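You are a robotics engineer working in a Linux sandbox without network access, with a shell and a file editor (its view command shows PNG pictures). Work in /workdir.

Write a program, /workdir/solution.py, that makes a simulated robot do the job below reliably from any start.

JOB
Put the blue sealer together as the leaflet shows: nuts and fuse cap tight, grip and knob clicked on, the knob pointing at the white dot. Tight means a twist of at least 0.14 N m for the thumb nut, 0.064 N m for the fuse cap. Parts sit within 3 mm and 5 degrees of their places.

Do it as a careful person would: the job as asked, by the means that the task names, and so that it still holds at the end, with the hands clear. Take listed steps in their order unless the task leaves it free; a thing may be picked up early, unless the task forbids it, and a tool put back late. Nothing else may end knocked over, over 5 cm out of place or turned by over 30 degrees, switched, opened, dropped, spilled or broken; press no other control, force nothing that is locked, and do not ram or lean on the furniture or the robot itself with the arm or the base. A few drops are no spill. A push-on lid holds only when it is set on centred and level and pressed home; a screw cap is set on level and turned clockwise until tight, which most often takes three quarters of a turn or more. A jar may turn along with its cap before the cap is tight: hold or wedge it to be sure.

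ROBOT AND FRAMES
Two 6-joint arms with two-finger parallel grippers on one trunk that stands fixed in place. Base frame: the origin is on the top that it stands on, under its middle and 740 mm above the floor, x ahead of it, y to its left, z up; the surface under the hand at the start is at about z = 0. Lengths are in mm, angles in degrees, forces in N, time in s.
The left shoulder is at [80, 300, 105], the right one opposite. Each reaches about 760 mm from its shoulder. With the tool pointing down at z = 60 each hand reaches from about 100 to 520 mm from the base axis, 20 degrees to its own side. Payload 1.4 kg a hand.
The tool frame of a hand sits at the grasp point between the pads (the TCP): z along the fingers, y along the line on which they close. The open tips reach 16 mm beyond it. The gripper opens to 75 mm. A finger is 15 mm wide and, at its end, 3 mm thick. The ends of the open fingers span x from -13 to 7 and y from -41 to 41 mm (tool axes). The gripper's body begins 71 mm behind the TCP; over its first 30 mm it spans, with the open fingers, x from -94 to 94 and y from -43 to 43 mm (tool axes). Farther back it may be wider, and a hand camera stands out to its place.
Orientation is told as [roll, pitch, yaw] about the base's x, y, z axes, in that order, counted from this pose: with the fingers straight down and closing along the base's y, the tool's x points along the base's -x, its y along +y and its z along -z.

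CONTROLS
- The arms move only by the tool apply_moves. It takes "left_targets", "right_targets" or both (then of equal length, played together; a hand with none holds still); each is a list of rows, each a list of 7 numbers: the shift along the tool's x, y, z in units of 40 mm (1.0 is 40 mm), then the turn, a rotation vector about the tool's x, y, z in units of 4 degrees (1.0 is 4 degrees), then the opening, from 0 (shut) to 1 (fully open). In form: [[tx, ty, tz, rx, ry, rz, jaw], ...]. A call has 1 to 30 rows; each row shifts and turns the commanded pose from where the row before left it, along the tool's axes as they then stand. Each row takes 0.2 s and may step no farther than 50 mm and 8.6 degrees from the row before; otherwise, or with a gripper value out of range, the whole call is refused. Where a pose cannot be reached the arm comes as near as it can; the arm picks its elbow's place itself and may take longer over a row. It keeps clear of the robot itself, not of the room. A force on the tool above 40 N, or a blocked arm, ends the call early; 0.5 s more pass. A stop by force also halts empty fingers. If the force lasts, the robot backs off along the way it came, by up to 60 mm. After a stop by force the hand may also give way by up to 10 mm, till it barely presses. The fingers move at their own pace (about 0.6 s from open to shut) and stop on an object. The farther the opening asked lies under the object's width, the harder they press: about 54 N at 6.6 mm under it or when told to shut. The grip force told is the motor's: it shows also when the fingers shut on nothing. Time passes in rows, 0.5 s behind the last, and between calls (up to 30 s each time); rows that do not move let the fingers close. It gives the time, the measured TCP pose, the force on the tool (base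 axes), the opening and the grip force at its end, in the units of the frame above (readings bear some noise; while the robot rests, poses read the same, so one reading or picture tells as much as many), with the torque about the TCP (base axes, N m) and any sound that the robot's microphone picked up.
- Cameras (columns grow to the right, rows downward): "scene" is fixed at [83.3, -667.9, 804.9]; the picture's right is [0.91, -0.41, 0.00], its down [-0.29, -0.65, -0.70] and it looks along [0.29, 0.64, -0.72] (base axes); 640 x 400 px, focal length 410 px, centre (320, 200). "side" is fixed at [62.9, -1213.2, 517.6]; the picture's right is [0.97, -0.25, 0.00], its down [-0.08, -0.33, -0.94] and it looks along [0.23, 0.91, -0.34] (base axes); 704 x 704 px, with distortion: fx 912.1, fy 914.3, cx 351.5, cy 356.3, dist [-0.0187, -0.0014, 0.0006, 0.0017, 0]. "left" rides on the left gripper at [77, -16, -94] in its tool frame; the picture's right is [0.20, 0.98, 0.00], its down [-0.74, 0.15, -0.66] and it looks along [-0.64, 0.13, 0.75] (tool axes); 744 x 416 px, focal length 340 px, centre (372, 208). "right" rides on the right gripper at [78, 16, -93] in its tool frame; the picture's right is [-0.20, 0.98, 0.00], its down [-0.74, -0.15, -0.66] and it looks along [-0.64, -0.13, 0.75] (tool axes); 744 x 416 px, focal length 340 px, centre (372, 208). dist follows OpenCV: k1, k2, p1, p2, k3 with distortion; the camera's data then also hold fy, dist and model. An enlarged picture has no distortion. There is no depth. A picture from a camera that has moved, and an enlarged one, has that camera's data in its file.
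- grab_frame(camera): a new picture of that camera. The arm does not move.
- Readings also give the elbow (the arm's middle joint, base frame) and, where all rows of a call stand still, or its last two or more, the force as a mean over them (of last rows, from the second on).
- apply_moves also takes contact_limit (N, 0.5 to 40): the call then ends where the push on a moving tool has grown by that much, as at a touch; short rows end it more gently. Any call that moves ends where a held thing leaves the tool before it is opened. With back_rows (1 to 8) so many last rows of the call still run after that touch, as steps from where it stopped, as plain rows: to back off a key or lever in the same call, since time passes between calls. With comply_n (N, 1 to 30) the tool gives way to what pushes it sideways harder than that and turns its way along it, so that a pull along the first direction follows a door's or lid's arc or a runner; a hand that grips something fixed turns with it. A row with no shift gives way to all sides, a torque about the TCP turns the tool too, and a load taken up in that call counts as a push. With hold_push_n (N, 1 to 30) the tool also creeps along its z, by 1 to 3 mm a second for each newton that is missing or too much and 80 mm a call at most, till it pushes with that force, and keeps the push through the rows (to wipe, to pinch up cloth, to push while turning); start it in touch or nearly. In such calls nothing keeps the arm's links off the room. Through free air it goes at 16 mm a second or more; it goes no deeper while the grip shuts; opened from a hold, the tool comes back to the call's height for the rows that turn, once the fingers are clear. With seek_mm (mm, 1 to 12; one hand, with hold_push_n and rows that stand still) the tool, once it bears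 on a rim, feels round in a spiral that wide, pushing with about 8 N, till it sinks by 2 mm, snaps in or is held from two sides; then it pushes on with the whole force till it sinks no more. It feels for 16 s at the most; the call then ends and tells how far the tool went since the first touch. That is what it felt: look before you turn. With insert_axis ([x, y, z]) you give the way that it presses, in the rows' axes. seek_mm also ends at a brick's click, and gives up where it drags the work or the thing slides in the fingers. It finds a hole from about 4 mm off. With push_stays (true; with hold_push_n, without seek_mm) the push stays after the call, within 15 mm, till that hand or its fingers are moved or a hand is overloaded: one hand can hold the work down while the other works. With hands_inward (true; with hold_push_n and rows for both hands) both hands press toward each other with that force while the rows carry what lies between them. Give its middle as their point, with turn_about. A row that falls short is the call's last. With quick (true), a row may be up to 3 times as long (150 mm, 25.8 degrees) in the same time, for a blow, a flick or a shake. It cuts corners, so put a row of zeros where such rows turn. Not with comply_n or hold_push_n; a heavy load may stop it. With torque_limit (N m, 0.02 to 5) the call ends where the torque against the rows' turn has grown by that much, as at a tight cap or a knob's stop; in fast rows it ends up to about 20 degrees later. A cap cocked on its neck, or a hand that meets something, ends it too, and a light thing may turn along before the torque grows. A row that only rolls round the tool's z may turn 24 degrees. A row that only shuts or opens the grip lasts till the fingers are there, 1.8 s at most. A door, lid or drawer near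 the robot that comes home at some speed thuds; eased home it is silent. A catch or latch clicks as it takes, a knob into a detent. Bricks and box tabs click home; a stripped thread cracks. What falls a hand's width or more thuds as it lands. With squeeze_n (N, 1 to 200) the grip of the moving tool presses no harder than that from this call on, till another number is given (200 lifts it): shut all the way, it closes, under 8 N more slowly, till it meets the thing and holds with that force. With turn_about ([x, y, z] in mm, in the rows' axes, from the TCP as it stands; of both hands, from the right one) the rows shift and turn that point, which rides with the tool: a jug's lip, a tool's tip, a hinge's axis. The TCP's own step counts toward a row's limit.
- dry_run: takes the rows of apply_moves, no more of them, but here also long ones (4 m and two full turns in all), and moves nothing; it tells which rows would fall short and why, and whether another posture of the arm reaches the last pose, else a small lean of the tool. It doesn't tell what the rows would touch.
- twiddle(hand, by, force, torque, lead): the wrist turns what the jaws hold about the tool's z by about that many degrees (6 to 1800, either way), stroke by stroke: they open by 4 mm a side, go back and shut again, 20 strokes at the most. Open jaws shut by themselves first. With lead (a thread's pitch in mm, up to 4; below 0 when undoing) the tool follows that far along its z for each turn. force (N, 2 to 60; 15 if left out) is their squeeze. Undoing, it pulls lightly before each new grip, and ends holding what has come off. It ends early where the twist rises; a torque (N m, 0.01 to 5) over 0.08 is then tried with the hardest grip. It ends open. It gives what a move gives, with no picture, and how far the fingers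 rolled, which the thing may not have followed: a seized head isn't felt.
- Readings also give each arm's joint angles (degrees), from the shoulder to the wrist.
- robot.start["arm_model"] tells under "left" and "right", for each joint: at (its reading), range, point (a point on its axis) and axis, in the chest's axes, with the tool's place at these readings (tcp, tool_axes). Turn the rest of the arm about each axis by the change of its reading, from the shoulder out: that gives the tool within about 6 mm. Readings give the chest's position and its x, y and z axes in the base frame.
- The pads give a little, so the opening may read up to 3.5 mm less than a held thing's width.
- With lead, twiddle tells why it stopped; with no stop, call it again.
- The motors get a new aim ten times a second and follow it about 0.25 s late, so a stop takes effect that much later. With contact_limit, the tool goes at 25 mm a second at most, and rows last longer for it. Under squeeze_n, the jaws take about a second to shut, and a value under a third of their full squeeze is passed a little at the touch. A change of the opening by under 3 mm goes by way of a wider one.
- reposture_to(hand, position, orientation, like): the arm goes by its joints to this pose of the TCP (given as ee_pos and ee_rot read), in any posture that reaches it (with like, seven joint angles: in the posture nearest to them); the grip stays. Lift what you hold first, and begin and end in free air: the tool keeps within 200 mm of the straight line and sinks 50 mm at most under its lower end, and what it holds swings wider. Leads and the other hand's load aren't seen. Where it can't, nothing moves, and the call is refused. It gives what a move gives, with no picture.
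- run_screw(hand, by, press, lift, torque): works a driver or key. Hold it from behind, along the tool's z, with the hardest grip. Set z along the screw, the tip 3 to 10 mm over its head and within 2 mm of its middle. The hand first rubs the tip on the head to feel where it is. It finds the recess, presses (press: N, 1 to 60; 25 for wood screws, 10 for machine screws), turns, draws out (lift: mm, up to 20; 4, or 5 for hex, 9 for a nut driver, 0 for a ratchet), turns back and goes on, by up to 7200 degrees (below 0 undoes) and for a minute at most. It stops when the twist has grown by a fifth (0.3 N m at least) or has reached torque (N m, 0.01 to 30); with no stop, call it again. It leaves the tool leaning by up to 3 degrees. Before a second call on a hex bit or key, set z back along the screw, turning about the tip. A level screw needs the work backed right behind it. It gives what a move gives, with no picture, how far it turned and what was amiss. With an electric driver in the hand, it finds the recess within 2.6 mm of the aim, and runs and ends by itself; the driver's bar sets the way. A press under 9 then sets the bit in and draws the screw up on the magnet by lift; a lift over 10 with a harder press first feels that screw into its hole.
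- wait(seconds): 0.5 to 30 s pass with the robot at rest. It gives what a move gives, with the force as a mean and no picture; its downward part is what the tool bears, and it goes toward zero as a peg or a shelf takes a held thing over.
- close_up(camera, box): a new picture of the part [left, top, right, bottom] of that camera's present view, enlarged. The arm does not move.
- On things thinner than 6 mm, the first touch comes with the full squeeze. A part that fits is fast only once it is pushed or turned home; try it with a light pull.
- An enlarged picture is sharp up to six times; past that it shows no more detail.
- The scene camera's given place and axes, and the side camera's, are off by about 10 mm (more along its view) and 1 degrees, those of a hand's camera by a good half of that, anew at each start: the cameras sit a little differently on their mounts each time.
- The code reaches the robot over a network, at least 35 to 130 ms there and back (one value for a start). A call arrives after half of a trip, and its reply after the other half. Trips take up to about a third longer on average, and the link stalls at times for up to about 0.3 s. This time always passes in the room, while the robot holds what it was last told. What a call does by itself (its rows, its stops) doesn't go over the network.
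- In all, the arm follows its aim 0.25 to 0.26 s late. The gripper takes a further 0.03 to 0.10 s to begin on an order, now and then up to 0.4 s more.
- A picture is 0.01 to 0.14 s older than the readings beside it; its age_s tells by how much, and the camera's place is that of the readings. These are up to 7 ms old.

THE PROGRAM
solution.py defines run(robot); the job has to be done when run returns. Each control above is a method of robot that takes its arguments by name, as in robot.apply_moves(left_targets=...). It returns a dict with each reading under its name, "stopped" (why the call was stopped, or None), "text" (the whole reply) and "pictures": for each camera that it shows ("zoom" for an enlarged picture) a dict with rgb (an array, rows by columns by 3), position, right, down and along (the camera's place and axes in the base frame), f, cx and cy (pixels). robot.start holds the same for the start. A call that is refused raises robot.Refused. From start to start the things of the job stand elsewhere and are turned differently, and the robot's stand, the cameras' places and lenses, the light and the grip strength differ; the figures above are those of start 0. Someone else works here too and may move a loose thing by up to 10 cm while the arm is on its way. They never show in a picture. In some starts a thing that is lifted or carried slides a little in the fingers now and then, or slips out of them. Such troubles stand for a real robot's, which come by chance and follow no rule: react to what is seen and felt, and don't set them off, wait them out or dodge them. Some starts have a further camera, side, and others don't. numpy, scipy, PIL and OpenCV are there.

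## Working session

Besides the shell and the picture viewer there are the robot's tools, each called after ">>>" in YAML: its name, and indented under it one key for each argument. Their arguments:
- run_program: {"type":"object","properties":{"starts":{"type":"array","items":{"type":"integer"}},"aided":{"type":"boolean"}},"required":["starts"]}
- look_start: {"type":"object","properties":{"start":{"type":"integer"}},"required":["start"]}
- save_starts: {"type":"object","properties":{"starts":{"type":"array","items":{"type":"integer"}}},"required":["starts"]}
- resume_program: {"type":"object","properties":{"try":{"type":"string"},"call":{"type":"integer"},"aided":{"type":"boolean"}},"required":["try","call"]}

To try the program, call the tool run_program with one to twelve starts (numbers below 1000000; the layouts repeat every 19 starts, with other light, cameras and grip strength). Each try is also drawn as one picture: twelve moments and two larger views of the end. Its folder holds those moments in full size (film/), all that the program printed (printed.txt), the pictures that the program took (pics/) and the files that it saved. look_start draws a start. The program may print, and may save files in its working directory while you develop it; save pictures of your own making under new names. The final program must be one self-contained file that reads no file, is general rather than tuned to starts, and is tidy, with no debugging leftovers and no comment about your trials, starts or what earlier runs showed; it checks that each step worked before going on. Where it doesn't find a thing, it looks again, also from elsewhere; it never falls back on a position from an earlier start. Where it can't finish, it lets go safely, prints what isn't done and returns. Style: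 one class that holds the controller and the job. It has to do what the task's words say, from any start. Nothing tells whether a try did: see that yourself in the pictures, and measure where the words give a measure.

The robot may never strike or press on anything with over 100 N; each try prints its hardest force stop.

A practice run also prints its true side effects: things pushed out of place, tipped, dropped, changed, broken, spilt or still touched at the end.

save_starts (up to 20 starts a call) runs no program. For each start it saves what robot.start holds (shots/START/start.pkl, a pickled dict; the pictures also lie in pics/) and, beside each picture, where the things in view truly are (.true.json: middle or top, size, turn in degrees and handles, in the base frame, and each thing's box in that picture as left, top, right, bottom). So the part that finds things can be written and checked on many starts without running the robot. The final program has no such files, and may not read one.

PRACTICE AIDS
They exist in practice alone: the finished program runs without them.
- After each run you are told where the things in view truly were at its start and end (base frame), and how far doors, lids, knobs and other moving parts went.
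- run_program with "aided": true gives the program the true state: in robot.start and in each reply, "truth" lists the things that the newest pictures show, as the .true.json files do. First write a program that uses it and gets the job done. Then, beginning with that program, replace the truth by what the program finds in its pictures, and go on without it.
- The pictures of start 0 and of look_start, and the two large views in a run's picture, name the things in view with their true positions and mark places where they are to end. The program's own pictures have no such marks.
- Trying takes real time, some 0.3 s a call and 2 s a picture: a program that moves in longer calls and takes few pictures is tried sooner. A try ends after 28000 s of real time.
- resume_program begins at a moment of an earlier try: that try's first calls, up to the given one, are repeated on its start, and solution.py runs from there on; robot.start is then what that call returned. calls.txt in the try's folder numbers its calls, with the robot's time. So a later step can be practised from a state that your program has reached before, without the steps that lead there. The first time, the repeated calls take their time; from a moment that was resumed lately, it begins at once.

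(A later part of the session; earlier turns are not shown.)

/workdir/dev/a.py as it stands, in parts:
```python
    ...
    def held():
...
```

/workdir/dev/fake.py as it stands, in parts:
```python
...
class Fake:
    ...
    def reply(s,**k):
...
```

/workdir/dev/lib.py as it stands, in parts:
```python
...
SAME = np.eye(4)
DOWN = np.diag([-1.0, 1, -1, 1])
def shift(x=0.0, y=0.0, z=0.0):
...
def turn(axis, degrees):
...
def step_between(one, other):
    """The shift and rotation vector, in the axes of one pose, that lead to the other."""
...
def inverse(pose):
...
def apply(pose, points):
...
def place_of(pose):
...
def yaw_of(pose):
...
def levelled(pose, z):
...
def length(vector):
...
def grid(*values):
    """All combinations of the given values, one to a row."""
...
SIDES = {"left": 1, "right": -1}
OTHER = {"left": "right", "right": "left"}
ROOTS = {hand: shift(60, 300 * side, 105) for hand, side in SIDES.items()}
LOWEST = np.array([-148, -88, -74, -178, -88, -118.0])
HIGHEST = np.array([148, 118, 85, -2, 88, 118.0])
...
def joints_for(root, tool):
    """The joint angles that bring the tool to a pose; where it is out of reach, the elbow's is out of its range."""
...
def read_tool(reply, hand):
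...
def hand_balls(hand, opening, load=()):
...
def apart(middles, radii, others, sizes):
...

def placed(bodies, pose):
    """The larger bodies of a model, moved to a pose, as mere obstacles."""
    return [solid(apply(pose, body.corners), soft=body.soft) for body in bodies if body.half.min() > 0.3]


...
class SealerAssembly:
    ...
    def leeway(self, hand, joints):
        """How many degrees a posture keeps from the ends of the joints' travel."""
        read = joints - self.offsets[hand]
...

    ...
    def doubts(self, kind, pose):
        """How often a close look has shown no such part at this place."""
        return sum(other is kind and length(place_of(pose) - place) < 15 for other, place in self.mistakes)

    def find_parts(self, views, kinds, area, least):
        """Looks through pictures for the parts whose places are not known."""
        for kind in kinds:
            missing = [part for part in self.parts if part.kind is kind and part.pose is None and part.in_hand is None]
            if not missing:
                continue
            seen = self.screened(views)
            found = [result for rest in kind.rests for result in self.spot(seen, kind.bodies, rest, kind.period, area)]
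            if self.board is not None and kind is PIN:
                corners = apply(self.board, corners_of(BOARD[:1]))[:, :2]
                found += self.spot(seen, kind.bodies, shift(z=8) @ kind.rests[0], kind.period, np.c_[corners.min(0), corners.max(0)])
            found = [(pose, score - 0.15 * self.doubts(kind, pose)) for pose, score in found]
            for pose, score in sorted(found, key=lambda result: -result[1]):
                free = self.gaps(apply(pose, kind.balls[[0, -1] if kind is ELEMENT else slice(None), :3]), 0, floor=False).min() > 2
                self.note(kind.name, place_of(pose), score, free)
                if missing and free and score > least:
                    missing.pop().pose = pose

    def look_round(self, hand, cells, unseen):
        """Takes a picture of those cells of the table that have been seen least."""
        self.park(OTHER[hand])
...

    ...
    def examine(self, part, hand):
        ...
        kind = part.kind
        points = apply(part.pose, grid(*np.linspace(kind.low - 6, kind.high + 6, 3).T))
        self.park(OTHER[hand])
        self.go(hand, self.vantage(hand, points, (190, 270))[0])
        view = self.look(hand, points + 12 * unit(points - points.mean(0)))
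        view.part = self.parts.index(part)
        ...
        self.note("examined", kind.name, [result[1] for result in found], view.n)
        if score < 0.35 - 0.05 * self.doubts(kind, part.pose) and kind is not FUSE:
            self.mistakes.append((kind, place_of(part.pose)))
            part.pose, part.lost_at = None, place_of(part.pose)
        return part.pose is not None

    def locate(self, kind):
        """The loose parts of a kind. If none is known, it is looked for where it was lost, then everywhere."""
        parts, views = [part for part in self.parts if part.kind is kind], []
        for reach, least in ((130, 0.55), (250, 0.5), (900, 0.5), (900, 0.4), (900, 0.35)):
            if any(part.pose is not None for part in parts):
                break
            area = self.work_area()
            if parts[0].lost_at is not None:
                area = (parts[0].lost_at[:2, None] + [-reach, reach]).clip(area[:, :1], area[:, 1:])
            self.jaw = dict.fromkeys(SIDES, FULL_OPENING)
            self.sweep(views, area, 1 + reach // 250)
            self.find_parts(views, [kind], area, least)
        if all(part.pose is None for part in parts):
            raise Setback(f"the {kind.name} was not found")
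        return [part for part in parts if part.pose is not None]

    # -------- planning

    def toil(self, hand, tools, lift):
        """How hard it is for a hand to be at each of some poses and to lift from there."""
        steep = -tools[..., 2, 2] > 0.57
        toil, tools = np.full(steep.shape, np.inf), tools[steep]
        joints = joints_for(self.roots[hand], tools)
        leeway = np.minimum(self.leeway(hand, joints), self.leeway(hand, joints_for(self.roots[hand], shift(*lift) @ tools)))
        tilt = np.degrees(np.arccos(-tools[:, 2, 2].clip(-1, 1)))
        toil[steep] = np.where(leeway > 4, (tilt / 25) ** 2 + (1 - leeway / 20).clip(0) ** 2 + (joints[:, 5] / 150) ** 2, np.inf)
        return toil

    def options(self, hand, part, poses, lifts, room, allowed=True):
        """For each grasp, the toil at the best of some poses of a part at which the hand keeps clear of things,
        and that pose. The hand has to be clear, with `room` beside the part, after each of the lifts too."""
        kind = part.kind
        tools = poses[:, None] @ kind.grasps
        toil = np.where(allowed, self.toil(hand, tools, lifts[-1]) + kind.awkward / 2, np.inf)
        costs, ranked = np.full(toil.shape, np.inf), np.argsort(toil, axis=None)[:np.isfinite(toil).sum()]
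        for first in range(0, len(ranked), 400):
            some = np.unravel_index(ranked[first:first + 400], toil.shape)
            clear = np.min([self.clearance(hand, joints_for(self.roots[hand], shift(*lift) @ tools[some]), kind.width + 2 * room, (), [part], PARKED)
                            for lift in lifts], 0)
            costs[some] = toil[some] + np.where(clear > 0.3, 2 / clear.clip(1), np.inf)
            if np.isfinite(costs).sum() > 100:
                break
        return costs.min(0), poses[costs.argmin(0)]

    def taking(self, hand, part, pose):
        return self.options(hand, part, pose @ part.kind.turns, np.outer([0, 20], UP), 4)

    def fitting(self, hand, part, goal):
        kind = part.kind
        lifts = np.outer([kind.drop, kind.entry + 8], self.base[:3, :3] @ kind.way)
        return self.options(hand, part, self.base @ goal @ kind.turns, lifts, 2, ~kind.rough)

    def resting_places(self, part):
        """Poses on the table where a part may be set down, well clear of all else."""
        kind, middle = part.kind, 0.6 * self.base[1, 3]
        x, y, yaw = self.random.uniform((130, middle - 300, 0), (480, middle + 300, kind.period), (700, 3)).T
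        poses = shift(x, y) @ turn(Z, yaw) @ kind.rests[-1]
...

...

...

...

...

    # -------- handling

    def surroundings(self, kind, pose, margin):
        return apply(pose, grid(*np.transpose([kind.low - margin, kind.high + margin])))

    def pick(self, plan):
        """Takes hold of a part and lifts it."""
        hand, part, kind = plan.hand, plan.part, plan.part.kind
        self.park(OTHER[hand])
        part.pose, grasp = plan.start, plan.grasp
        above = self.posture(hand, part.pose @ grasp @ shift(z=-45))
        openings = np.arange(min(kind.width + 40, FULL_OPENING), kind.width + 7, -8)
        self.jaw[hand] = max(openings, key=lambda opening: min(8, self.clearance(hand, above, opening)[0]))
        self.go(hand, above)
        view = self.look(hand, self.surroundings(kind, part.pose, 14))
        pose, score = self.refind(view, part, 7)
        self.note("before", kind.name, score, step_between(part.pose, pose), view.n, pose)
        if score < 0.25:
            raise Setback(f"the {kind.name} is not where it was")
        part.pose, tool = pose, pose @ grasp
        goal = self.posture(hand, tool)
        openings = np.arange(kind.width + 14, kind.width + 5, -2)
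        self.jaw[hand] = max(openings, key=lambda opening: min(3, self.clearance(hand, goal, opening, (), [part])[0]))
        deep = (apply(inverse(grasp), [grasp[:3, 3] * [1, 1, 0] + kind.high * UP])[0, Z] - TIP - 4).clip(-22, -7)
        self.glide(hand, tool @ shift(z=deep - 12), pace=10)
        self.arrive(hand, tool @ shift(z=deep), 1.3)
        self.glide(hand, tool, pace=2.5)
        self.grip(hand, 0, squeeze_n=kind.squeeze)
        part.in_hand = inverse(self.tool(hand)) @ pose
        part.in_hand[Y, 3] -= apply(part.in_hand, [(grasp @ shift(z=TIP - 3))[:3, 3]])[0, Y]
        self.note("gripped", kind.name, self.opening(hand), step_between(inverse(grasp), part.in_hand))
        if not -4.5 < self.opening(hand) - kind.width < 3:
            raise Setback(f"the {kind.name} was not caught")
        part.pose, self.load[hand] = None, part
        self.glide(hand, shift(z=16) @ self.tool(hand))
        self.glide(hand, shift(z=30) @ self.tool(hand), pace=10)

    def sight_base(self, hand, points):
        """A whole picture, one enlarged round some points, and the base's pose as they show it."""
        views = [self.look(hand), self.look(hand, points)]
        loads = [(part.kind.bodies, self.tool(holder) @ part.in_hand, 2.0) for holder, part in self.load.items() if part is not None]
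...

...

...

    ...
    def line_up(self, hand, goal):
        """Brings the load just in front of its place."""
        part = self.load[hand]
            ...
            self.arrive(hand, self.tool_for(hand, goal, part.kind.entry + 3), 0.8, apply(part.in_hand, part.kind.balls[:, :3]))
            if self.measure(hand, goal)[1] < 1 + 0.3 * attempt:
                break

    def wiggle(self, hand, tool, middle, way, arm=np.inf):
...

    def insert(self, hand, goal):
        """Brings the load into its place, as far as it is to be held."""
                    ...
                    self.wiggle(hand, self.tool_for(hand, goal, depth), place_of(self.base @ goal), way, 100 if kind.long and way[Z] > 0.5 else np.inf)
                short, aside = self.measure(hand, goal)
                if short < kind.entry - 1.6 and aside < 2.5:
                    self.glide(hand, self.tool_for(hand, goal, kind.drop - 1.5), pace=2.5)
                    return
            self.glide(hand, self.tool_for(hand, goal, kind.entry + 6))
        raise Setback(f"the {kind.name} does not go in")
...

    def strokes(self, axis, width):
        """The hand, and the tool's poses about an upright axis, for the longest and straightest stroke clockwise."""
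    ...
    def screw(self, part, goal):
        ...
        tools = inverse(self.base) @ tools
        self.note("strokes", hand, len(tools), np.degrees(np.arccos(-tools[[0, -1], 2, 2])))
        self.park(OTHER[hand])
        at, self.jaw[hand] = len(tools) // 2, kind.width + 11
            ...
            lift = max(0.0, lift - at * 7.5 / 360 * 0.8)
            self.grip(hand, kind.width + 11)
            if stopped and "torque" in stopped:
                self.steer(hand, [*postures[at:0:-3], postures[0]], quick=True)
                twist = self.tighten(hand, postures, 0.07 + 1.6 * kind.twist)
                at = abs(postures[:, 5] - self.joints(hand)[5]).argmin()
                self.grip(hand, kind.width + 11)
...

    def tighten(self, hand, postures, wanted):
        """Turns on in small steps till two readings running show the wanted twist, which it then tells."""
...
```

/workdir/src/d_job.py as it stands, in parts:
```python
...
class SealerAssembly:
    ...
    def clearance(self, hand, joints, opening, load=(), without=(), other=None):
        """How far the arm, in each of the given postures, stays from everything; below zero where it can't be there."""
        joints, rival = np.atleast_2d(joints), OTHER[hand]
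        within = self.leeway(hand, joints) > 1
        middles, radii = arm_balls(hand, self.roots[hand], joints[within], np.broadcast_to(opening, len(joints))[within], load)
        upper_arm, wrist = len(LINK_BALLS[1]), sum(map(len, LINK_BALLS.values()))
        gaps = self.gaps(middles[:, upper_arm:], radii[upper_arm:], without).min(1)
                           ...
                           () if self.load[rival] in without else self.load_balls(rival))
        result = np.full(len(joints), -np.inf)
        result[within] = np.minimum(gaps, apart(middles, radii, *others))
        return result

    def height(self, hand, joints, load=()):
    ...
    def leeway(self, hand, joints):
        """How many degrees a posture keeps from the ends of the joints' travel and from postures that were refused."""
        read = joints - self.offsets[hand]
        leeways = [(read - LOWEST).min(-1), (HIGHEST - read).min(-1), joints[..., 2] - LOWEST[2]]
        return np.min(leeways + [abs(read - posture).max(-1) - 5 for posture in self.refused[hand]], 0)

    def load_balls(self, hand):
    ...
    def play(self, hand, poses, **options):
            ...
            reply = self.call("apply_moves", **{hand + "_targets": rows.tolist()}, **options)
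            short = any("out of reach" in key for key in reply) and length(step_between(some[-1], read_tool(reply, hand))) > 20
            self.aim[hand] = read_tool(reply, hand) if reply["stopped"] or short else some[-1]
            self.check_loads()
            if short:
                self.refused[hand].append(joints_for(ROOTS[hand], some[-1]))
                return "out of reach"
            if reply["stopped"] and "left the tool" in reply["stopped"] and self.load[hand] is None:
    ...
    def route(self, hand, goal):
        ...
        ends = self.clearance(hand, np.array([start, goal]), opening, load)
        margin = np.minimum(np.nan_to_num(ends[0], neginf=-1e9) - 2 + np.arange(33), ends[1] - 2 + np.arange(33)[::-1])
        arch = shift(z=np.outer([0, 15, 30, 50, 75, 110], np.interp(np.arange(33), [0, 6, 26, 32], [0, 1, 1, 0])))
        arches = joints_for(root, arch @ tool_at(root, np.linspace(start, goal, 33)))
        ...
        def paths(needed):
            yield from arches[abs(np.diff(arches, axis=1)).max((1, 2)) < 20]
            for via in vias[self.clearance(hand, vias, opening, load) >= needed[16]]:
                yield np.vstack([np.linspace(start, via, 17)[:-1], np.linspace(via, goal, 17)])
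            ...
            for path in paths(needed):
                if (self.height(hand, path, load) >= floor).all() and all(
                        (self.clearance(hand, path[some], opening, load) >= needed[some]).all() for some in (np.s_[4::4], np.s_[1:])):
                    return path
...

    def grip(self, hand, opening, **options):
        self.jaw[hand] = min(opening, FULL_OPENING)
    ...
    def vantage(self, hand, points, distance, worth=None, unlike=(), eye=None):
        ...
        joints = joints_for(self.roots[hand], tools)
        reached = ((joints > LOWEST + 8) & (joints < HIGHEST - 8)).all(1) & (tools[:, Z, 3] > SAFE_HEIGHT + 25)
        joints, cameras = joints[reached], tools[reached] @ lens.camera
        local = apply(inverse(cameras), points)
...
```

```bash
cd /workdir; cat > dev/ed.py <<'E'
def edit(name,*pairs):
    p='/workdir/src/'+name;s=open(p).read()
    for a,b in pairs:
        assert s.count(a)==1,(name,a[:70],s.count(a))
        s=s.replace(a,b)
    open(p,'w').write(s)
def between(name,a,b):
    s=open('/workdir/src/'+name).read();i=s.index(a);return s[i:s.index(b,i+1)] if b else s[i:]
E
cd dev; python - <<'E'
from ed import *
edit('d_job.py',
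('''stays from everything; below zero where it can't be there."""''','''stays from everything."""'''),
('''        within = self.leeway(hand, joints) > 1
        middles, radii = arm_balls(hand, self.roots[hand], joints[within], np.broadcast_to(opening, len(joints))[within], load)
''','''        middles, radii = arm_balls(hand, self.roots[hand], joints, opening, load)
'''),
('''        result = np.full(len(joints), -np.inf)
        result[within] = np.minimum(gaps, apart(middles, radii, *others))
        return result
''','''        return np.minimum(gaps, apart(middles, radii, *others))
'''),
(''' travel and from postures that were refused."""''',''' travel."""'''),
('''        leeways = [(read - LOWEST).min(-1), (HIGHEST - read).min(-1), joints[..., 2] - LOWEST[2]]
        return np.min(leeways + [abs(read - posture).max(-1) - 5 for posture in self.refused[hand]], 0)
''','''        return np.minimum(np.minimum(read - LOWEST, HIGHEST - read).min(-1), joints[..., 2] - LOWEST[2])
'''),
('''            short = any("out of reach" in key for key in reply) and length(step_between(some[-1], read_tool(reply, hand))) > 20
''','''            short = any("out of reach" in key for key in reply)
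'''),
('''            if short:
                self.refused[hand].append(joints_for(ROOTS[hand], some[-1]))
''','''            if short and length(step_between(self.aim[hand], path[-1])) > 15:
                self.refused[hand] += [self.joints(hand), joints_for(ROOTS[hand], path[-1]) + self.offsets[hand]]
'''),
('''        margin = np.minimum(np.nan_to_num(ends[0], neginf=-1e9) - 2 + np.arange(33), ends[1] - 2 + np.arange(33)[::-1])
''','''        margin = np.minimum(ends[0] - 2 + np.arange(33), ends[1] - 2 + np.arange(33)[::-1])
        leeway = np.linspace(*self.leeway(hand, np.array([start, goal])), 33).clip(None, 3) - 0.5
'''),
('''            yield from arches[abs(np.diff(arches, axis=1)).max((1, 2)) < 20]
''','''            yield from arches[(abs(np.diff(arches, axis=1)).max((1, 2)) < 20) & (self.random.random(6) > self.setbacks / 10)]
'''),
('''                if (self.height(hand, path, load) >= floor).all() and all(
''','''                if (self.leeway(hand, path) >= leeway).all() and (self.height(hand, path, load) >= floor).all() and all(
'''),
('''        reached = ((joints > LOWEST + 8) & (joints < HIGHEST - 8)).all(1) & (tools[:, Z, 3] > SAFE_HEIGHT + 25)
''','''        reached = (self.leeway(hand, joints) > 7) & (tools[:, Z, 3] > SAFE_HEIGHT + 25)
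'''),
('''    def grip(self, hand, opening, **options):''','''    def grip(self, hand, opening, **options):'''),
)
edit('e_find.py',
(between('e_find.py','    def find_parts','    def look_round'),'''    def find_parts(self, views, kinds, area, least):
        """Looks through pictures for the parts whose places are not known."""
        for kind in kinds:
            missing = [part for part in self.parts if part.kind is kind and part.pose is None and part.in_hand is None]
            if not missing:
                continue
            seen, fallen = self.screened(views), any(part.fallen for part in missing)
            levels = [(0, area)]
            if self.board is not None and (fallen or kind in (PIN, ELEMENT)):
                levels.append((14 if kind is ELEMENT else 8, np.transpose(extent(BOARD, self.board))[:2]))
            found = [result for rest in kind.rests[:None if fallen else 1] for level, where in levels
                     for result in self.spot(seen, kind.bodies, shift(z=level) @ rest, kind.period if abs(rest[Z, Z]) > 0.9 else 360, where)]
            found = [(pose, score - 0.15 * self.doubts(kind, pose)) for pose, score in found]
            for pose, score in sorted(found, key=lambda result: -result[1]):
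                free = self.gaps(apply(pose, kind.balls[[0, -1] if kind is ELEMENT else slice(None), :3]), 0, floor=False).min() > 2
                self.note(kind.name, place_of(pose), score, free)
                if missing and free and score > least:
                    missing.pop().pose = pose

'''),
('''        return sum(other is kind and length(place_of(pose) - place) < 15 for other, place in self.mistakes)''',
'''        return sum(other is kind and length(apply(pose, kind.middle)[0] - place) < 15 for other, place in self.mistakes)'''),
('''        points = apply(part.pose, grid(*np.linspace(kind.low - 6, kind.high + 6, 3).T))
        self.park(OTHER[hand])
''','''        points = apply(part.pose, grid(*np.linspace(kind.low - 6, kind.high + 6, 3).T))
        self.park(OTHER[hand])
        self.jaw[hand] = FULL_OPENING
'''),
('''        if score < 0.35 - 0.05 * self.doubts(kind, part.pose) and kind is not FUSE:
            self.mistakes.append((kind, place_of(part.pose)))
            part.pose, part.lost_at = None, place_of(part.pose)
''','''        if score < 0.35 - 0.05 * self.doubts(kind, part.pose) and (kind is not FUSE or self.setbacks > 1):
            self.mistakes.append((kind, part.middle()))
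            part.lose()
'''),
(between('e_find.py','    def locate(',None),'''    def locate(self, kind):
        """The loose parts of a kind. One that is missing is looked for where it was lost and, if need be, everywhere."""
        parts, views = [part for part in self.parts if part.kind is kind], []
        for reach, least in ((130, 0.55), (250, 0.5), (900, 0.5), (900, 0.4), (900, 0.35)):
            places = [part.lost_at for part in parts if part.pose is None and part.lost_at is not None]
            if any(part.pose is not None for part in parts) and (reach > 250 or not places):
                break
            area = self.work_area()
            if places:
                area = (places[0][:2, None] + [-reach, reach]).clip(area[:, :1], area[:, 1:])
            self.jaw = dict.fromkeys(SIDES, FULL_OPENING)
            self.sweep(views, area, 1 + reach // 250)
            self.find_parts(views, [kind], area, least)
        if all(part.pose is None for part in parts):
            raise Setback(f"the {kind.name} was not found")
        return [part for part in parts if part.pose is not None]
'''))
open('/workdir/src/f_plan.py','w').write('''
    # -------- planning

    def toil(self, hand, tools, lift):
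        """How hard it is for a hand to be at each of some poses and to lift from there."""
        steep = -tools[..., 2, 2] > 0.57
        toil, tools = np.full(steep.shape, np.inf), tools[steep]
        joints = joints_for(self.roots[hand], tools)
        leeway = np.min([self.leeway(hand, joints), self.leeway(hand, joints_for(self.roots[hand], shift(*lift) @ tools))]
                        + [abs(joints - posture).max(1) - 8 for posture in self.refused[hand]], 0)
        tilt = np.degrees(np.arccos(-tools[:, 2, 2].clip(-1, 1)))
        toil[steep] = np.where(leeway > 4, (tilt / 25) ** 2 + (1 - leeway / 20).clip(0) ** 2 + (joints[:, 5] / 150) ** 2, np.inf)
        return toil

    def rate(self, hand, tools, extra, openings, lifts, part):
        """The costs of some poses of the tool, if the hand keeps clear of all but a part after each of the lifts.
        Only the most promising are worked out. After setbacks chance has a say, so that other ways are tried."""
        toil = self.toil(hand, tools, lifts[-1]) + extra + self.random.random(tools.shape[:-2]) * min(self.setbacks / 2, 2)
        costs, ranked = np.full(toil.shape, np.inf), np.argsort(toil, axis=None)[:np.isfinite(toil).sum()]
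        for first in range(0, len(ranked), 400):
            some = np.unravel_index(ranked[first:first + 400], toil.shape)
            clear = np.min([self.clearance(hand, joints_for(self.roots[hand], shift(*lift) @ tools[some]),
                                           np.broadcast_to(openings, toil.shape)[some], (), [part], PARKED) for lift in lifts], 0)
            costs[some] = toil[some] + np.where(clear > 0.3, 2 / clear.clip(1), np.inf)
            if np.isfinite(costs).sum() > 100:
                break
        return costs

    def options(self, hand, part, pose, lifts, room, allowed=True):
        """For each grasp, the cost at the best of a part's like poses, with `room` beside the part, and that pose."""
        kind = part.kind
        poses = pose @ kind.turns
        costs = self.rate(hand, poses[:, None] @ kind.grasps, np.where(allowed, kind.awkward / 2, np.inf), kind.widths + 2 * room, lifts, part)
        return costs.min(0), poses[costs.argmin(0)]

    def taking(self, hand, part, pose):
        return self.options(hand, part, pose, np.outer([0, 20], UP), 4)

    def fitting(self, hand, part, goal):
        kind = part.kind
        return self.options(hand, part, self.base @ goal, np.outer([kind.drop, kind.entry + 8], self.base[:3, :3] @ kind.way), 2, ~kind.rough)

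    def resting_places(self, part, rest):
        """Poses on the table where a part may be set down, well clear of all else."""
        kind, middle = part.kind, 0.6 * self.base[1, 3]
        x, y, yaw = self.random.uniform((130, middle - 300, 0), (480, middle + 300, 360), (700, 3)).T
        poses = shift(x, y) @ turn(Z, yaw) @ rest
        gaps = self.gaps(apply(poses, kind.balls[:, :3]), kind.balls[:, 3], [part], floor=False).min(1)
        return poses[(gaps > 22) & (y > self.base[1, 3] - 330)][:200]

    def meeting(self, hand, part, grasp, other):
        """A low posture in which a hand holds a part by one grasp so that the other hand can take it by another."""
        kind, poses = part.kind, shift(*self.random.uniform((170, -220, 70), (450, 220, 240), (12000, 3)).T)
        poses[:, :3, :3] = Rotation.from_quat(self.random.normal(size=(len(poses), 4))).as_matrix()
        postures = {who: np.array([joints_for(self.roots[who], poses @ tool @ shift(z=-back)) for back in (0, 55)])
                    for who, tool in ((hand, grasp), (OTHER[hand], other))}
        leeway = np.min([self.leeway(who, joints).min(0) for who, joints in postures.items()], 0)
        over_base = self.gaps(place_of(poses) * [1, 1, 0], 0, self.parts, floor=False) < 60
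        load = np.c_[apply(inverse(grasp), kind.balls[:, :3]), kind.balls[:, 3]]
        for i in np.argsort(np.where(leeway > 10, poses[:, Z, 3] - 3 * leeway.clip(0, 25) + 50 * over_base, np.inf))[:min(60, (leeway > 10).sum())]:
            arms = [arm_balls(who, self.roots[who], joints[:1, i], kind.width + 10) for who, joints in postures.items()]
            if apart(*arms[0], arms[1][0][0], arms[1][1])[0] > -1 and all(
                    self.clearance(who, joints[:, i], FULL_OPENING, load if who == hand else (), [part], PARKED).min() > 18
                    for who, joints in postures.items()):
                return postures[hand][0, i]
        return None

    def handover(self, hand, part, costs, onward):
        """The best way for a hand to take a part and pass it to the other, given what each grasp costs either."""
        kind, pairs = part.kind, []
        turned, second = grid(range(len(kind.turns)), np.flatnonzero(np.isfinite(onward))).astype(int).T
        others = kind.turns[turned] @ kind.grasps[second]
        middles, radii = hand_balls(OTHER[hand], kind.widths[second] + 12)
        for first in np.argsort(costs)[:min(16, np.isfinite(costs).sum())]:
            mine, sizes = hand_balls(hand, kind.widths[first] + 8)
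            room = apart(apply(others, middles), radii, apply(kind.squared[first], mine), sizes)
            total = costs[first] + onward[second] + np.where(room > 0.5, 8 / room.clip(1), np.inf)
            pairs += [(total[i], first, i) for i in np.argsort(total)[:3] if np.isfinite(total[i])]
        for cost, first, i in sorted(pairs)[:12]:
            posture = self.meeting(hand, part, kind.squared[first], others[i])
            if posture is not None:
                return SimpleNamespace(cost=cost, grasp=first, posture=posture, turned=kind.turns[turned[i]], second=second[i])
        return None

    def plan(self, parts, goal):
        """Which of some like parts to take next, with which hand and grasp, and where to put it: at its goal or,
        where a new grasp does better, on the table or into the other hand. None if there is no way."""
        kind, plans = parts[0].kind, []
        fits = {hand: self.fitting(hand, parts[0], goal) for hand in SIDES}
        takes = {(part, hand): self.taking(hand, part, part.pose) for part in parts for hand in SIDES}
        toppled = [part for part in parts if part.pose[Z, Z] < 0.7 and kind is not PIN]
        unsure = toppled if kind is KNOB else []

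        def consider(puts, extra, final):
            for (part, hand), (costs, poses) in takes.items():
                total = costs + puts[hand][0] + (np.inf if final and part in unsure else extra)
                best = total.argmin()
                plans.append(SimpleNamespace(cost=total[best], part=part, hand=hand, grasp=best, start=poses[best],
                                             end=puts[hand][1][best], final=final, passing=None))

        def roughly(hand, costs):
            best = np.argsort(costs)[:40]
            tools = (places[:, None] @ kind.turns[::2 - kind.long])[:, :, None] @ kind.grasps[best]
            return (self.toil(hand, tools, 20 * UP) + costs[best]).min((1, 2))

        consider(fits, 0, True)
        if min(plan.cost for plan in plans) > 4 and kind is not FUSE:
            places = self.resting_places(parts[0], kind.rests[0])
            there = np.min([roughly(hand, costs) for (_, hand), (costs, _) in takes.items()], 0)
            onward = np.min([roughly(hand, fits[hand][0]) for hand in SIDES], 0)
            for place in places[np.argsort(there + onward.clip(0, 20))[:5]]:
                puts = {hand: self.taking(hand, parts[0], place) for hand in SIDES}
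                consider(puts, 1.5 + min(20, *((puts[hand][0] + fits[hand][0]).min() for hand in SIDES)), False)
        for (part, hand), (costs, poses) in takes.items():
            if min(plan.cost for plan in plans) > costs.min() + 9 and (part in toppled or kind is FUSE):
                onward, ends = fits[OTHER[hand]]
                spare = np.where(kind.rough | (kind is FUSE), np.inf, 6 + kind.awkward + 3 * (1 + kind.grasps[:, Z, Z]))
                passing = self.handover(hand, part, costs, spare if part in unsure else np.minimum(onward, spare))
                if passing is not None:
                    plans.append(SimpleNamespace(
                        cost=passing.cost + 6, part=part, hand=hand, grasp=passing.grasp, start=poses[passing.grasp], passing=passing,
                        end=ends[passing.second], final=np.isfinite(onward[passing.second]) and part not in unsure))
        return min((plan for plan in plans if np.isfinite(plan.cost)), key=lambda plan: plan.cost, default=None)
''')
open('/workdir/src/g_handle.py','w').write('''
    # -------- handling

    def surroundings(self, kind, pose, margin):
        return apply(pose, grid(*np.transpose([kind.low - margin, kind.high + margin])))

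    def open_for(self, hand, posture, openings, enough, without=()):
        """Chooses the widest of some openings that leaves the hand room enough in a posture, else the roomiest."""
        openings = np.minimum(openings, FULL_OPENING)
        self.jaw[hand] = openings[self.clearance(hand, [posture] * len(openings), openings, (), without).clip(None, enough).argmax()]

    def approach(self, hand, part, pose, grasp):
        """Brings the open hand in front of a part."""
        posture = self.posture(hand, pose @ part.kind.grasps[grasp] @ shift(z=-45))
        self.open_for(hand, posture, part.kind.widths[grasp] + np.arange(40, 7, -8), 8)
        self.go(hand, posture)

    def enclose(self, hand, part, pose, grasp):
        """Brings the open fingers round a part."""
        kind, tool = part.kind, pose @ part.kind.grasps[grasp]
        self.open_for(hand, self.posture(hand, tool), kind.widths[grasp] + np.arange(14, 5, -2), 3, [part])
        tips, back = apply(kind.grasps[grasp], TIP * UP)[0], -kind.grasps[grasp][:3, Z]
        deep = np.clip((np.where(back > 0, kind.high - tips, tips - kind.low) / abs(back).clip(1e-3)).min() + 4, 7, 22)
        self.glide(hand, tool @ shift(z=-deep - 10), pace=8)
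        self.arrive(hand, tool @ shift(z=-deep), 1.3)
        self.glide(hand, tool, pace=2.5)

    def feel_table(self, hand, part):
        """The table's height beside a part that the fingers are round, as their tips feel it, if they can get there."""
        tool, tips = self.tool(hand), grid((-4.7, 3.8), (self.jaw[hand] / 2 + 1) * np.array([-1, 1]), [TIP])
        height = apply(tool, tips)[:, Z].min()
        if height > 13 or self.clearance(hand, self.posture(hand, shift(z=2 - height) @ tool), self.jaw[hand], (), [part])[0] < 0.3:
            return None
        self.glide(hand, shift(z=-height - 7) @ tool, pace=2.5)
        return apply(self.tool(hand), tips)[:, Z].min()

    def clasp(self, hand, part, pose, grasp):
        """Shuts the fingers on a part and checks that they have it."""
        kind = part.kind
        self.grip(hand, 0, squeeze_n=kind.squeeze)
        self.note("gripped", kind.name, self.opening(hand), step_between(pose @ kind.grasps[grasp], self.tool(hand)))
        if not max(kind.widths[grasp] - 4.5, 1) < self.opening(hand) < kind.widths[grasp] + 4:
            raise Setback(f"the {kind.name} was not caught")
        part.pose, part.grasp, part.in_hand = None, grasp, between_pads(inverse(self.tool(hand)) @ pose, kind.squared[grasp])
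        self.load[hand] = part

    def take(self, hand, part, pose, grasp):
        """Takes hold of a part where it lies."""
        kind, part.pose = part.kind, pose
        self.park(OTHER[hand])
        self.approach(hand, part, pose, grasp)
        view = self.look(hand, self.surroundings(kind, pose, 14))
        pose, score = self.refind(view, part, 7)
        self.note("before", kind.name, score, step_between(part.pose, pose), view.n, pose)
        if score < (0.25 if kind is not FUSE else 0.1):
            raise Setback(f"the {kind.name} is not where it was")
        part.pose = pose
        self.enclose(hand, part, pose, grasp)
        bottom = extent(kind.bodies, pose)[0][Z]
        table = self.feel_table(hand, part) if bottom < 4 else None
        self.note("table", table, bottom)
        if table is not None:
            sight = place_of(view.camera) - part.middle()
            pose = shift(*sight * (min(table, 6) - bottom) / sight[Z]) @ pose
            self.enclose(hand, part, pose, grasp)
        self.clasp(hand, part, pose, grasp)

    def lift(self, hand):
        self.glide(hand, shift(z=16) @ self.tool(hand))
        self.glide(hand, shift(z=26) @ self.tool(hand), pace=10)

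    def hand_over(self, hand, passing):
        """Passes a hand's load to the other hand."""
        taker, part = OTHER[hand], self.load[hand]
        self.go(hand, passing.posture)
        self.approach(taker, part, self.tool(hand) @ part.in_hand @ passing.turned, passing.second)
        tool = self.tool(hand)
        points = np.vstack([self.surroundings(part.kind, tool @ part.in_hand, 12), apply(tool, grid((-30, 10), (-30, 30), [-20]))])
        mine, theirs = ([self.look(who), self.look(who, points)] for who in (hand, taker))
        bodies = hand_bodies(self.opening(hand)) + placed(part.kind.bodies, part.in_hand, True)
        bare = [SimpleNamespace(**{**vars(view), "blockers": view.blockers[:2]}) for view in theirs]
        seen = search(bare[:1], bodies, tool, grid(*[spaced(12, 1.5)] * 3, [0], [0], [0]), 2.5)[0]
        seen, score = fit(bare, bodies, tool, (6, 6, 6, 1, 1, 1), 8, seen)
        self.note("passing", part.kind.name, score, step_between(tool, seen), [v.n for v in mine + theirs], tool, seen, part.in_hand, self.opening(hand))
        for view in theirs:
            view.camera = tool @ inverse(seen) @ view.camera
        self.sight_load(hand, mine + theirs)
        pose = seen @ part.in_hand @ passing.turned
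        self.enclose(taker, part, pose, passing.second)
        self.clasp(taker, part, pose, passing.second)
        self.load[hand] = None
        self.back_off(hand)
        self.park(hand)

    def sight_base(self, hand, points):
        """A whole picture, one enlarged round some points, and the base's pose as they show it."""
        views = [self.look(hand), self.look(hand, points)]
        loads = [(part.kind.bodies, self.tool(holder) @ part.in_hand, 2.0) for holder, part in self.load.items() if part is not None]
        seen = [SimpleNamespace(**{**vars(view), "blockers": view.blockers + loads}) for view in views]
        guess, slack = levelled(self.base, BASE_HEIGHT), (12, 12, 5, 0.8, 0.8, 3)
        pose = search(seen[:1], self.sealer, self.base, steps_round(self.base, seen[0], spaced(12, 1), spaced(4, 4), yaw=spaced(3, 1.5)), 1.5)[0]
        pose = fit(seen[:1], self.sealer, guess, slack, 6, pose)[0]
        pose, score = fit(seen, self.sealer, guess, slack, 5, pose)
        self.note("base", score, step_between(guess, pose), views[0].n, pose)
        if score < 0.3:
            raise Setback("the base was not made out")
        return views, pose

    def observe(self, hand, points, watched=True):
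        """Pictures of work on the base from the working hand and from the other, brought into line by the base."""
        views, self.base = self.sight_base(hand, points)
        if watched:
            more, base = self.sight_base(OTHER[hand], points)
            for view in more:
                view.camera = self.base @ inverse(base) @ view.camera
            views += more
        for view in views:
            view.blockers = view.blockers + [(self.sealer, self.base, -0.5)]
        return views

    def watch(self, hand, kind, pose, across=True):
        """Sends a hand to where its camera sees a part from above, or from another side than the other hand's does."""
        points = apply(pose, grid(np.linspace(kind.low[X], kind.high[X], 5), [0], [kind.high[Z]]))
        eye = place_of(self.tool(OTHER[hand]) @ self.mount[OTHER[hand]]) if across else None
        self.jaw[hand] = FULL_OPENING
        self.go(hand, self.vantage(hand, np.vstack([points, points - 15 * UP]), (200, 400) if across else (170, 260), eye=eye)[0])

    def gather(self, kind, pose):
        """Sends both hands to look at a place on the base, and tells the one that looks from above."""
        hand = self.nearest(place_of(pose))
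        self.park(OTHER[hand])
        self.watch(hand, kind, pose, False)
        self.watch(OTHER[hand], kind, pose)
        return hand

    def sight_part(self, views, kind, guess, trials, slack, axes):
        """Fits a part to pairs of whole and enlarged pictures: near a guess or, if that is clearly better,
        near the best of some trial motions, which are tried in turns."""
        pose = guess
        for motions in trials:
            pose = search(views[1::2], kind.bodies, pose, step_between(pose, motions @ pose), 3)[0]
        fits = [fit(views if kind.long else views[1::2], kind.bodies, guess, slack, 6, start, axes) for start in (guess, pose)]
        pose, score = fits[fits[1][1] > fits[0][1] + 0.03]
        return pointed(views[1], pose) if kind is KNOB and pose[Z, Z] > 0.9 else pose, score

    def sight_load(self, hand, views):
        """Brings up to date how a part sits in the hand."""
        part, tool = self.load[hand], self.tool(hand)
        kind, pinch = part.kind, tool @ PINCH
        guess = tool @ between_pads(part.in_hand, kind.squared[part.grasp])
        x, z, tilt = grid(spaced(7.2, 0.8), spaced(6.4, 0.8), spaced(12, 1.5)).T
        slack, axes = ((3, 1.2, 2, 0.05, 2, 1.5), guess) if kind.long else ((3, 1, 2, 0.3, 2, 0.3), tool)
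        pose, score = self.sight_part(views, kind, guess, [pinch @ shift(x, 0, z) @ turn(Y, tilt) @ inverse(pinch)], slack, axes)
        self.note("load", kind.name, score, step_between(pinch, pose @ inverse(guess) @ pinch), [v.n for v in views], pose, self.base, [likeness(v, kind.bodies, pose) for v in views[1::2]])
        if score > 0.4:
            part.in_hand = inverse(tool) @ pose

    def tool_for(self, hand, goal, lift):
        """The tool's pose that holds its load `lift` short of a goal on the base."""
        part = self.load[hand]
        return self.base @ shift(*lift * part.kind.way) @ goal @ inverse(part.in_hand)

    def misses(self, kind, pose, goal):
        """How far a part's ends are from their places at most: along the way that it comes, and across it."""
        gaps = apply(inverse(self.base) @ pose, kind.ends) - apply(goal, kind.ends)
        askew = 0.6 * abs(yaw_of(inverse(self.base @ goal) @ pose)) if kind is KNOB else 0
        return (gaps @ kind.way).max(), max(length(np.cross(gaps, kind.way)).max(), askew)

    def at_place(self, kind, middle, goal):
        """Whether a part with its middle there is in its place, or partly so."""
        gap = apply(inverse(self.base), middle)[0] - apply(goal, kind.middle)[0]
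        return gap @ kind.way < kind.entry + 2 and length(np.cross(gap, kind.way)) < 7

    def measure(self, hand, goal):
        """Looks at the load and the base, and tells how the load misses its goal."""
        part = self.load[hand]
        points = [self.surroundings(part.kind, pose, 8) for pose in (self.base @ goal, self.tool(hand) @ part.in_hand)]
        self.sight_load(hand, self.observe(hand, np.vstack(points)))
        self.note("misses", *self.misses(part.kind, self.tool(hand) @ part.in_hand, goal), step_between(self.base @ goal, self.tool(hand) @ part.in_hand))
        return self.misses(part.kind, self.tool(hand) @ part.in_hand, goal)

    def inspect(self, hand, part, goal, watched=True):
        """Looks how a part that has been let go misses its goal."""
        kind, place = part.kind, self.base @ goal
        self.grip(hand, FULL_OPENING)
        views = self.observe(hand, self.surroundings(kind, place, 14), watched)
        place = self.base @ goal
        lift, x, y, yaw = grid(np.arange(-2, kind.entry + 2), spaced(4 * watched * (not kind.long), 1), spaced(4 * watched, 1),
                               spaced(600 / kind.high[X] * kind.long, 70 / kind.high[X])).T
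        trials = [self.base @ shift(*np.outer(lift, kind.way).T) @ goal @ shift(x, y) @ turn(Z, yaw) @ inverse(place),
                  place @ shift(spaced(12 * kind.long, 0.7)) @ inverse(place)]
        slack = (3, 3, 4, 2 - 1.5 * kind.long, 2, 4) if watched else (0.3, 0.3, 4, 1, 1, 4)
        part.pose, score = self.sight_part(views, kind, place, trials, slack, place)
        self.note("inspect", kind.name, score, step_between(place, part.pose), [v.n for v in views], part.pose, self.base, [likeness(v, kind.bodies, part.pose) for v in views[1::2]])
        if score < 0.3:
            part.lose()
            raise Setback(f"the {kind.name} is not to be seen in its place")
        return self.misses(kind, part.pose, goal)

    def back_off(self, hand):
        """Opens the fingers a little and draws them back."""
        self.grip(hand, self.opening(hand) + 9)
        self.glide(hand, self.tool(hand) @ shift(z=-14), pace=3)
        self.glide(hand, self.tool(hand) @ shift(z=-28), pace=10)

    def let_go(self, hand):
        part, self.load[hand] = self.load[hand], None
        part.pose, part.in_hand = self.tool(hand) @ part.in_hand, None
        self.back_off(hand)

    def set_down(self, hand, pose):
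        """Stands the load on the table."""
        part = self.load[hand]
        tool = pose @ inverse(part.in_hand)
        self.go(hand, self.posture(hand, shift(z=28) @ tool))
        self.glide(hand, shift(z=-3) @ tool)
        self.let_go(hand)
        part.pose = pose

    def put_away(self, hand):
        """Sets the load down wherever that is easy, upright if it can be."""
        part = self.load[hand]
        self.park(OTHER[hand])
        for rest in part.kind.rests:
            poses = self.resting_places(part, rest)[:, None] @ part.kind.turns
            far = length(place_of(poses) - place_of(self.tool(hand))) / 300
            costs = self.rate(hand, poses @ inverse(part.in_hand), far, self.opening(hand) + 9, np.outer([1.5, 28], UP), part)
            if np.isfinite(costs).any():
                return self.set_down(hand, poses[np.unravel_index(costs.argmin(), costs.shape)])
        raise Setback(f"there is no place for the {part.kind.name}")

    def rub(self, part, spots, moves):
        """Sets the shut fingertips on the handiest of some spots on a part and slides them through some moves."""
        yaw, tilt, lean = grid(np.arange(0, 360, 30), spaced(50, 10), spaced(45, 15)).T
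        tools = shift(*spots.T)[:, None] @ turn(Z, yaw) @ turn(Y, tilt) @ turn(X, lean) @ DOWN @ shift(z=-TIP)
        lifts = np.array([3 * UP, moves[-1] + 3 * UP, 25 * UP])
        costs = {hand: self.rate(hand, tools, np.arange(len(spots))[:, None] / 2, 0, lifts, part) for hand in SIDES}
        hand = min(SIDES, key=lambda hand: costs[hand].min())
        if not np.isfinite(costs[hand]).any():
            raise Setback(f"the {part.kind.name} can't be reached")
        tool = tools[np.unravel_index(costs[hand].argmin(), costs[hand].shape)]
        self.park(OTHER[hand])
        self.jaw[hand] = FULL_OPENING / 2
        self.go(hand, self.posture(hand, shift(z=25) @ tool @ shift(z=-20)))
        before = part.pose
        part.pose = self.refind(self.look(hand, self.surroundings(part.kind, before, 14)), part, 7)[0]
        tool = shift(*place_of(part.pose) - place_of(before)) @ tool
        self.jaw[hand] = 0
        self.glide(hand, shift(z=20) @ tool, pace=8)
        self.arrive(hand, shift(z=12) @ tool, 1.3)
        self.glide(hand, *shift(*(np.vstack([0 * UP, moves]) - 7 * UP).T) @ tool, pace=2.5)
        self.glide(hand, shift(z=25) @ self.tool(hand), pace=6)

    def drag(self, part):
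        """Slides a part that no hand can take toward where there is more room and the reach is shorter."""
        kind, angles = part.kind, np.arange(16) * np.pi / 8
        moves = 55 * np.c_[np.cos(angles), np.sin(angles), 0 * angles]
        points = apply(part.pose, kind.balls[:, :3]) + np.multiply.outer([0.2, 0.6, 1], moves)[:, :, None]
        room = self.gaps(points, 0, [part], floor=False).min(2).clip(None, 45).sum(0)
        reach = np.min([abs(length(part.middle() + moves - place_of(root)) - 300).clip(100) for root in self.roots.values()], 0)
        move = moves[(room - reach + self.random.random(16) * 8 * self.setbacks).argmax()]
        spots = apply(part.pose, kind.middle + np.outer([0, -0.3, 0.3, -0.6, 0.6][:1 + 4 * kind.long], (kind.high - kind.middle) * (1, 0, 0)))
        self.rub(part, spots + (extent(kind.bodies[:1], part.pose)[1][Z] - part.middle()[Z]) * UP, [move])
        part.pose = shift(*move) @ part.pose
        part.lose()

    def fetch(self, kind, goal, part=None):
        """Gets a part into a hand in a grasp that suits its goal. Tells the hand and how the part is to be turned there."""
        for _ in range(7):
            parts = self.locate(kind) if part is None or part.pose is None else [part]
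            plan = self.plan(parts, goal)
            part = parts[0] if plan is None else plan.part
            there = self.at_place(kind, part.middle(), goal)
            if not there:
                if not self.examine(part, self.nearest(part.middle()) if plan is None else plan.hand):
                    continue
                plan = self.plan([part], goal)
            if plan is None:
                self.drag(part)
                continue
            self.note("plan", kind.name, plan.hand, plan.cost, plan.final, plan.passing is not None, -(plan.start @ kind.grasps[plan.grasp])[2, 2], kind.rough[plan.grasp])
            hand, end = plan.hand, inverse(self.base) @ plan.end
            self.take(hand, part, plan.start, plan.grasp)
            if not (there and plan.final):
                self.lift(hand)
            if plan.passing is not None:
                self.hand_over(hand, plan.passing)
                hand = OTHER[hand]
            if plan.final:
                return hand, end
            if plan.passing is None:
                self.set_down(hand, plan.end)
            else:
                self.put_away(hand)
        raise Setback(f"the {kind.name} could not be taken in a way that suits its place")
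''')
edit('b_vision.py',
('''def placed(bodies, pose):
    """The larger bodies of a model, moved to a pose, as mere obstacles."""
    return [solid(apply(pose, body.corners), soft=body.soft) for body in bodies if body.half.min() > 0.3]''',
'''def placed(bodies, pose, tinted=False):
    """The larger bodies of a model, moved to a pose; unless they are `tinted`, as mere obstacles."""
    return [solid(apply(pose, body.corners), body.tint if tinted else None, body.soft, body.creases) for body in bodies if body.half.min() > 0.3]'''))
edit('h_fit.py',
(between('h_fit.py','    def insert(','    def strokes('),'''    def advance(self, hand, goal, short):
        """Moves the load in, a little at a time, and feels round where it is held up. Tells whether it got in."""
        part, snags, snagged = self.load[hand], 0, False
        kind, way = part.kind, self.base[:3, :3] @ part.kind.way
        while snags < 3:
            depth = max(min(short, kind.entry + 3) - (6 if snagged else 10), kind.drop - 1.5)
            self.glide(hand, self.tool_for(hand, goal, depth), pace=2)
            if snagged:
                self.wiggle(hand, self.tool_for(hand, goal, depth), place_of(self.base @ goal), way, 100 if kind.long and way[Z] > 0.5 else np.inf)
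            before, (short, aside) = short, self.measure(hand, goal)
            if part.clicked or short < min(kind.entry - 1.6, kind.drop + kind.play + 0.8) and aside < 2.5:
                return True
            snagged = short > before - 2.5 or short > depth + 4
            snags += snagged
        return False

    def insert(self, hand, goal):
        """Brings the load into its place, as far as it is to be held."""
        part = self.load[hand]
        kind = part.kind
        if not self.at_place(kind, apply(self.tool(hand) @ part.in_hand, kind.middle)[0], goal):
            self.go(hand, self.posture(hand, shift(z=16) @ self.tool_for(hand, goal, kind.entry + 5)))
        self.watch(OTHER[hand], kind, self.base @ shift(*(kind.entry + 3) * kind.way) @ goal)
        short = self.measure(hand, goal)[0]
        for _ in range(3):
            if short > kind.entry - 1.6:
                short = self.line_up(hand, goal)
            if self.advance(hand, goal, short):
                return self.glide(hand, self.tool_for(hand, goal, kind.drop - 1.5), pace=2.5)
            short = kind.entry + 6
            self.glide(hand, self.tool_for(hand, goal, short))
        raise Setback(f"the {kind.name} does not go in")

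    def press(self, hand, goal):
        """Presses the load down on its place till it clicks, or with about 30 N."""
        part, tool = self.load[hand], self.tool_for(hand, goal, 0)
        for depth in range(5, 80, 5):
            if part.clicked or self.reply[hand + "_wrist_force"][Z] > 30 or (tool - self.tool(hand))[Z, 3] > 8:
                break
            if self.lead(hand, [self.posture(hand, shift(z=-depth) @ tool)] * 2):
                break
            self.note("press", depth, np.array(self.reply[hand + "_wrist_force"]), step_between(tool, self.tool(hand)), self.reply.get("heard"))
        self.steer(hand, [self.posture(hand, self.tool(hand))] * 2)

'''),
('''        """Brings the load just in front of its place."""''','''        """Brings the load just in front of its place, and tells how far."""'''),
('''            if self.measure(hand, goal)[1] < 1 + 0.3 * attempt:
                break
''','''            short, aside = self.measure(hand, goal)
            if aside < 1 + 0.3 * attempt:
                break
        return short
'''),
('''        self.note("strokes", hand, len(tools), np.degrees(np.arccos(-tools[[0, -1], 2, 2])))
''','''        self.note("strokes", hand, len(tools), np.degrees(np.arccos(-tools[[0, -1], 2, 2].clip(-1, 1))))
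'''),
('''                twist = self.tighten(hand, postures, 0.07 + 1.6 * kind.twist)
''','''                tight = self.tighten(hand, postures, kind.twist)
'''),
('''                self.grip(hand, kind.width + 11)
                if twist:
                    self.withdraw(hand)
                    return hand, twist
''','''                if tight:
                    self.back_off(hand)
                    return hand
                self.grip(hand, kind.width + 11)
'''),
(between('h_fit.py','    def tighten(',None),'''    def tighten(self, hand, postures, twist):
        """Turns on in small steps till the readings, which include the wrist's friction, show well over a twist."""
        self.grip(hand, 0, squeeze_n=200)
        twists, wanted = [0.0], 0.07 + 1.6 * twist
        for share in np.arange(0.3, min(len(postures) - 1, 64 * twist), 2 * twist):
            posture = postures[int(share)] + share % 1 * (postures[int(share) + 1] - postures[int(share)])
            self.steer(hand, [posture] * 2)
            twists.append(self.reply[hand + "_torque"][Z])
            if np.mean(twists[-2:]) > wanted or twists[-1] > 1.3 * wanted:
                self.note("tight", np.round(twists, 2).tolist(), self.reply.get("heard"))
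                return True
        self.note("not tight", np.round(twists, 2).tolist())
        return False

    # -------- the steps

    def find_peg(self, goal):
        """The palm grip's place on the pressure arm, which has some play on its hinge."""
        hand = self.gather(GRIP, self.base @ goal @ shift(z=-16))
        views = self.observe(hand, self.surroundings(GRIP, self.base @ goal @ shift(z=-10), 25))
        for view in views:
            view.blockers = view.blockers[:-1]
        arm = self.base @ goal @ inverse(PEG)
        hinge = arm @ shift(132, 0, 11)
        yaw, pitch = grid(spaced(2.5, 0.15), spaced(1.2, 0.15)).T
        pose, score = self.sight_part(views, LEVER, arm, [hinge @ turn(Z, yaw) @ turn(Y, pitch) @ inverse(hinge)], (1, 3, 2, 0.3, 0.6, 1.2), arm)
        self.note("inspect", LEVER.name, score, step_between(arm, pose), [v.n for v in views], pose, self.base, [likeness(v, LEVER.bodies, pose) for v in views[1::2]])
        if score < 0.3:
            raise Setback("the peg was not made out")
        return shift(*place_of(inverse(self.base) @ pose @ PEG))

    def sits(self, part, short, aside):
        """Whether a part that misses its goal by so much sits as it should before any screwing."""
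        kind, allowance = part.kind, min(0.25 * self.setbacks, 1)
        clicked = part.clicked or not kind.clicks or self.setbacks > 2
        return clicked and short < kind.play + (kind.drop if kind.twist else 0) + allowance and aside < 2.2 + allowance

    def rub_in(self, part, goal):
        """Works a clamp strip that lies on its dowels down onto them, since the fingers can't grasp it there."""
        spot = (40 * np.sign((part.pose[:3, X] @ UP) or 1), 0, part.kind.high[Z])
        spots = apply(part.pose, [spot])
        size, angle = np.linspace(0, 4, 16), np.arange(16) * 1.2
        move = (apply(self.base @ goal, [spot]) - spots) * (1, 1, 0)
        self.rub(part, spots, np.vstack([move + np.c_[size * np.cos(angle), size * np.sin(angle), 0 * size], move]))

    def install(self, kind, goal):
        """Does one step of the leaflet and checks it. An earlier attempt may have left the part at its place."""
        if kind is GRIP:
            goal = self.find_peg(goal)
        part = next((part for part in self.parts if part.kind is kind and part.middle() is not None and self.at_place(kind, part.middle(), goal)), None)
        if part is None or not self.sits(part, *self.inspect(self.gather(kind, self.base @ goal), part, goal)):
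            if kind is STRIP and part is not None and self.setbacks % 3:
                self.rub_in(part, goal)
                hand = self.gather(kind, self.base @ goal)
            else:
                hand, goal = self.fetch(kind, goal, part)
                part = self.load[hand]
                self.insert(hand, goal)
                if kind.clicks:
                    self.press(hand, goal)
                self.let_go(hand)
            if not self.sits(part, *self.inspect(hand, part, goal)):
                raise Setback(f"the {kind.name} does not sit right")
        if kind.twist:
            self.screw(part, goal)
        self.parts.remove(part)
        self.sealer = self.sealer + placed(kind.bodies, goal)

    def recover(self, goal):
        """Brings both hands into free air, and empty, after a setback."""
        for hand in sorted(SIDES, key=lambda hand: self.load[hand] is not None):
            part = self.load[hand]
            if part is None:
                if self.clearance(hand, self.joints(hand), self.opening(hand))[0] < 8:
                    self.back_off(hand)
            elif part.clicked:
                self.let_go(hand)
            else:
                if self.at_place(part.kind, apply(self.tool(hand) @ part.in_hand, part.kind.middle)[0], goal):
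                    self.glide(hand, shift(*self.base[:3, :3] @ part.kind.way * (part.kind.entry + 6)) @ self.tool(hand))
                if self.clearance(hand, self.joints(hand), self.opening(hand), self.load_balls(hand))[0] < 8:
                    self.glide(hand, shift(z=25) @ self.tool(hand))
                self.put_away(hand)

    def persist(self, action, goal, tries):
        """Tries an action again and again till it works, and tells whether it did."""
        for self.setbacks in range(tries):
            try:
                if self.setbacks:
                    self.recover(goal)
                action()
                return True
            except (Setback, ValueError) as setback:
                print(f"Setback: {setback}")
                self.note("setback", repr(setback))
        return False

    def clear_away(self, goal):
        self.recover(goal)
        for hand in SIDES:
            self.jaw[hand] = FULL_OPENING
            self.park(hand)

    def assemble(self):
        """Does the whole job, or as much of it as can be done in the leaflet's order."""
        done, goal = 0, SAME
        if self.persist(self.calibrate, goal, 3) and self.persist(self.survey, goal, 3):
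            for kind, goal in STEPS:
                if not self.persist(lambda: self.install(kind, goal), goal, 12):
                    break
                done += 1
        self.persist(lambda: self.clear_away(goal), goal, 4)
        left = ", ".join(kind.name for kind, _ in STEPS[done:])
        print(f"Not done: {left}." if left else "The sealer is put together.")


def run(robot):
    SealerAssembly(robot).assemble()
'''))
E
python build.py; python -c "import lib"; wc -l lib.py
```

```text
1925 lib.py
```

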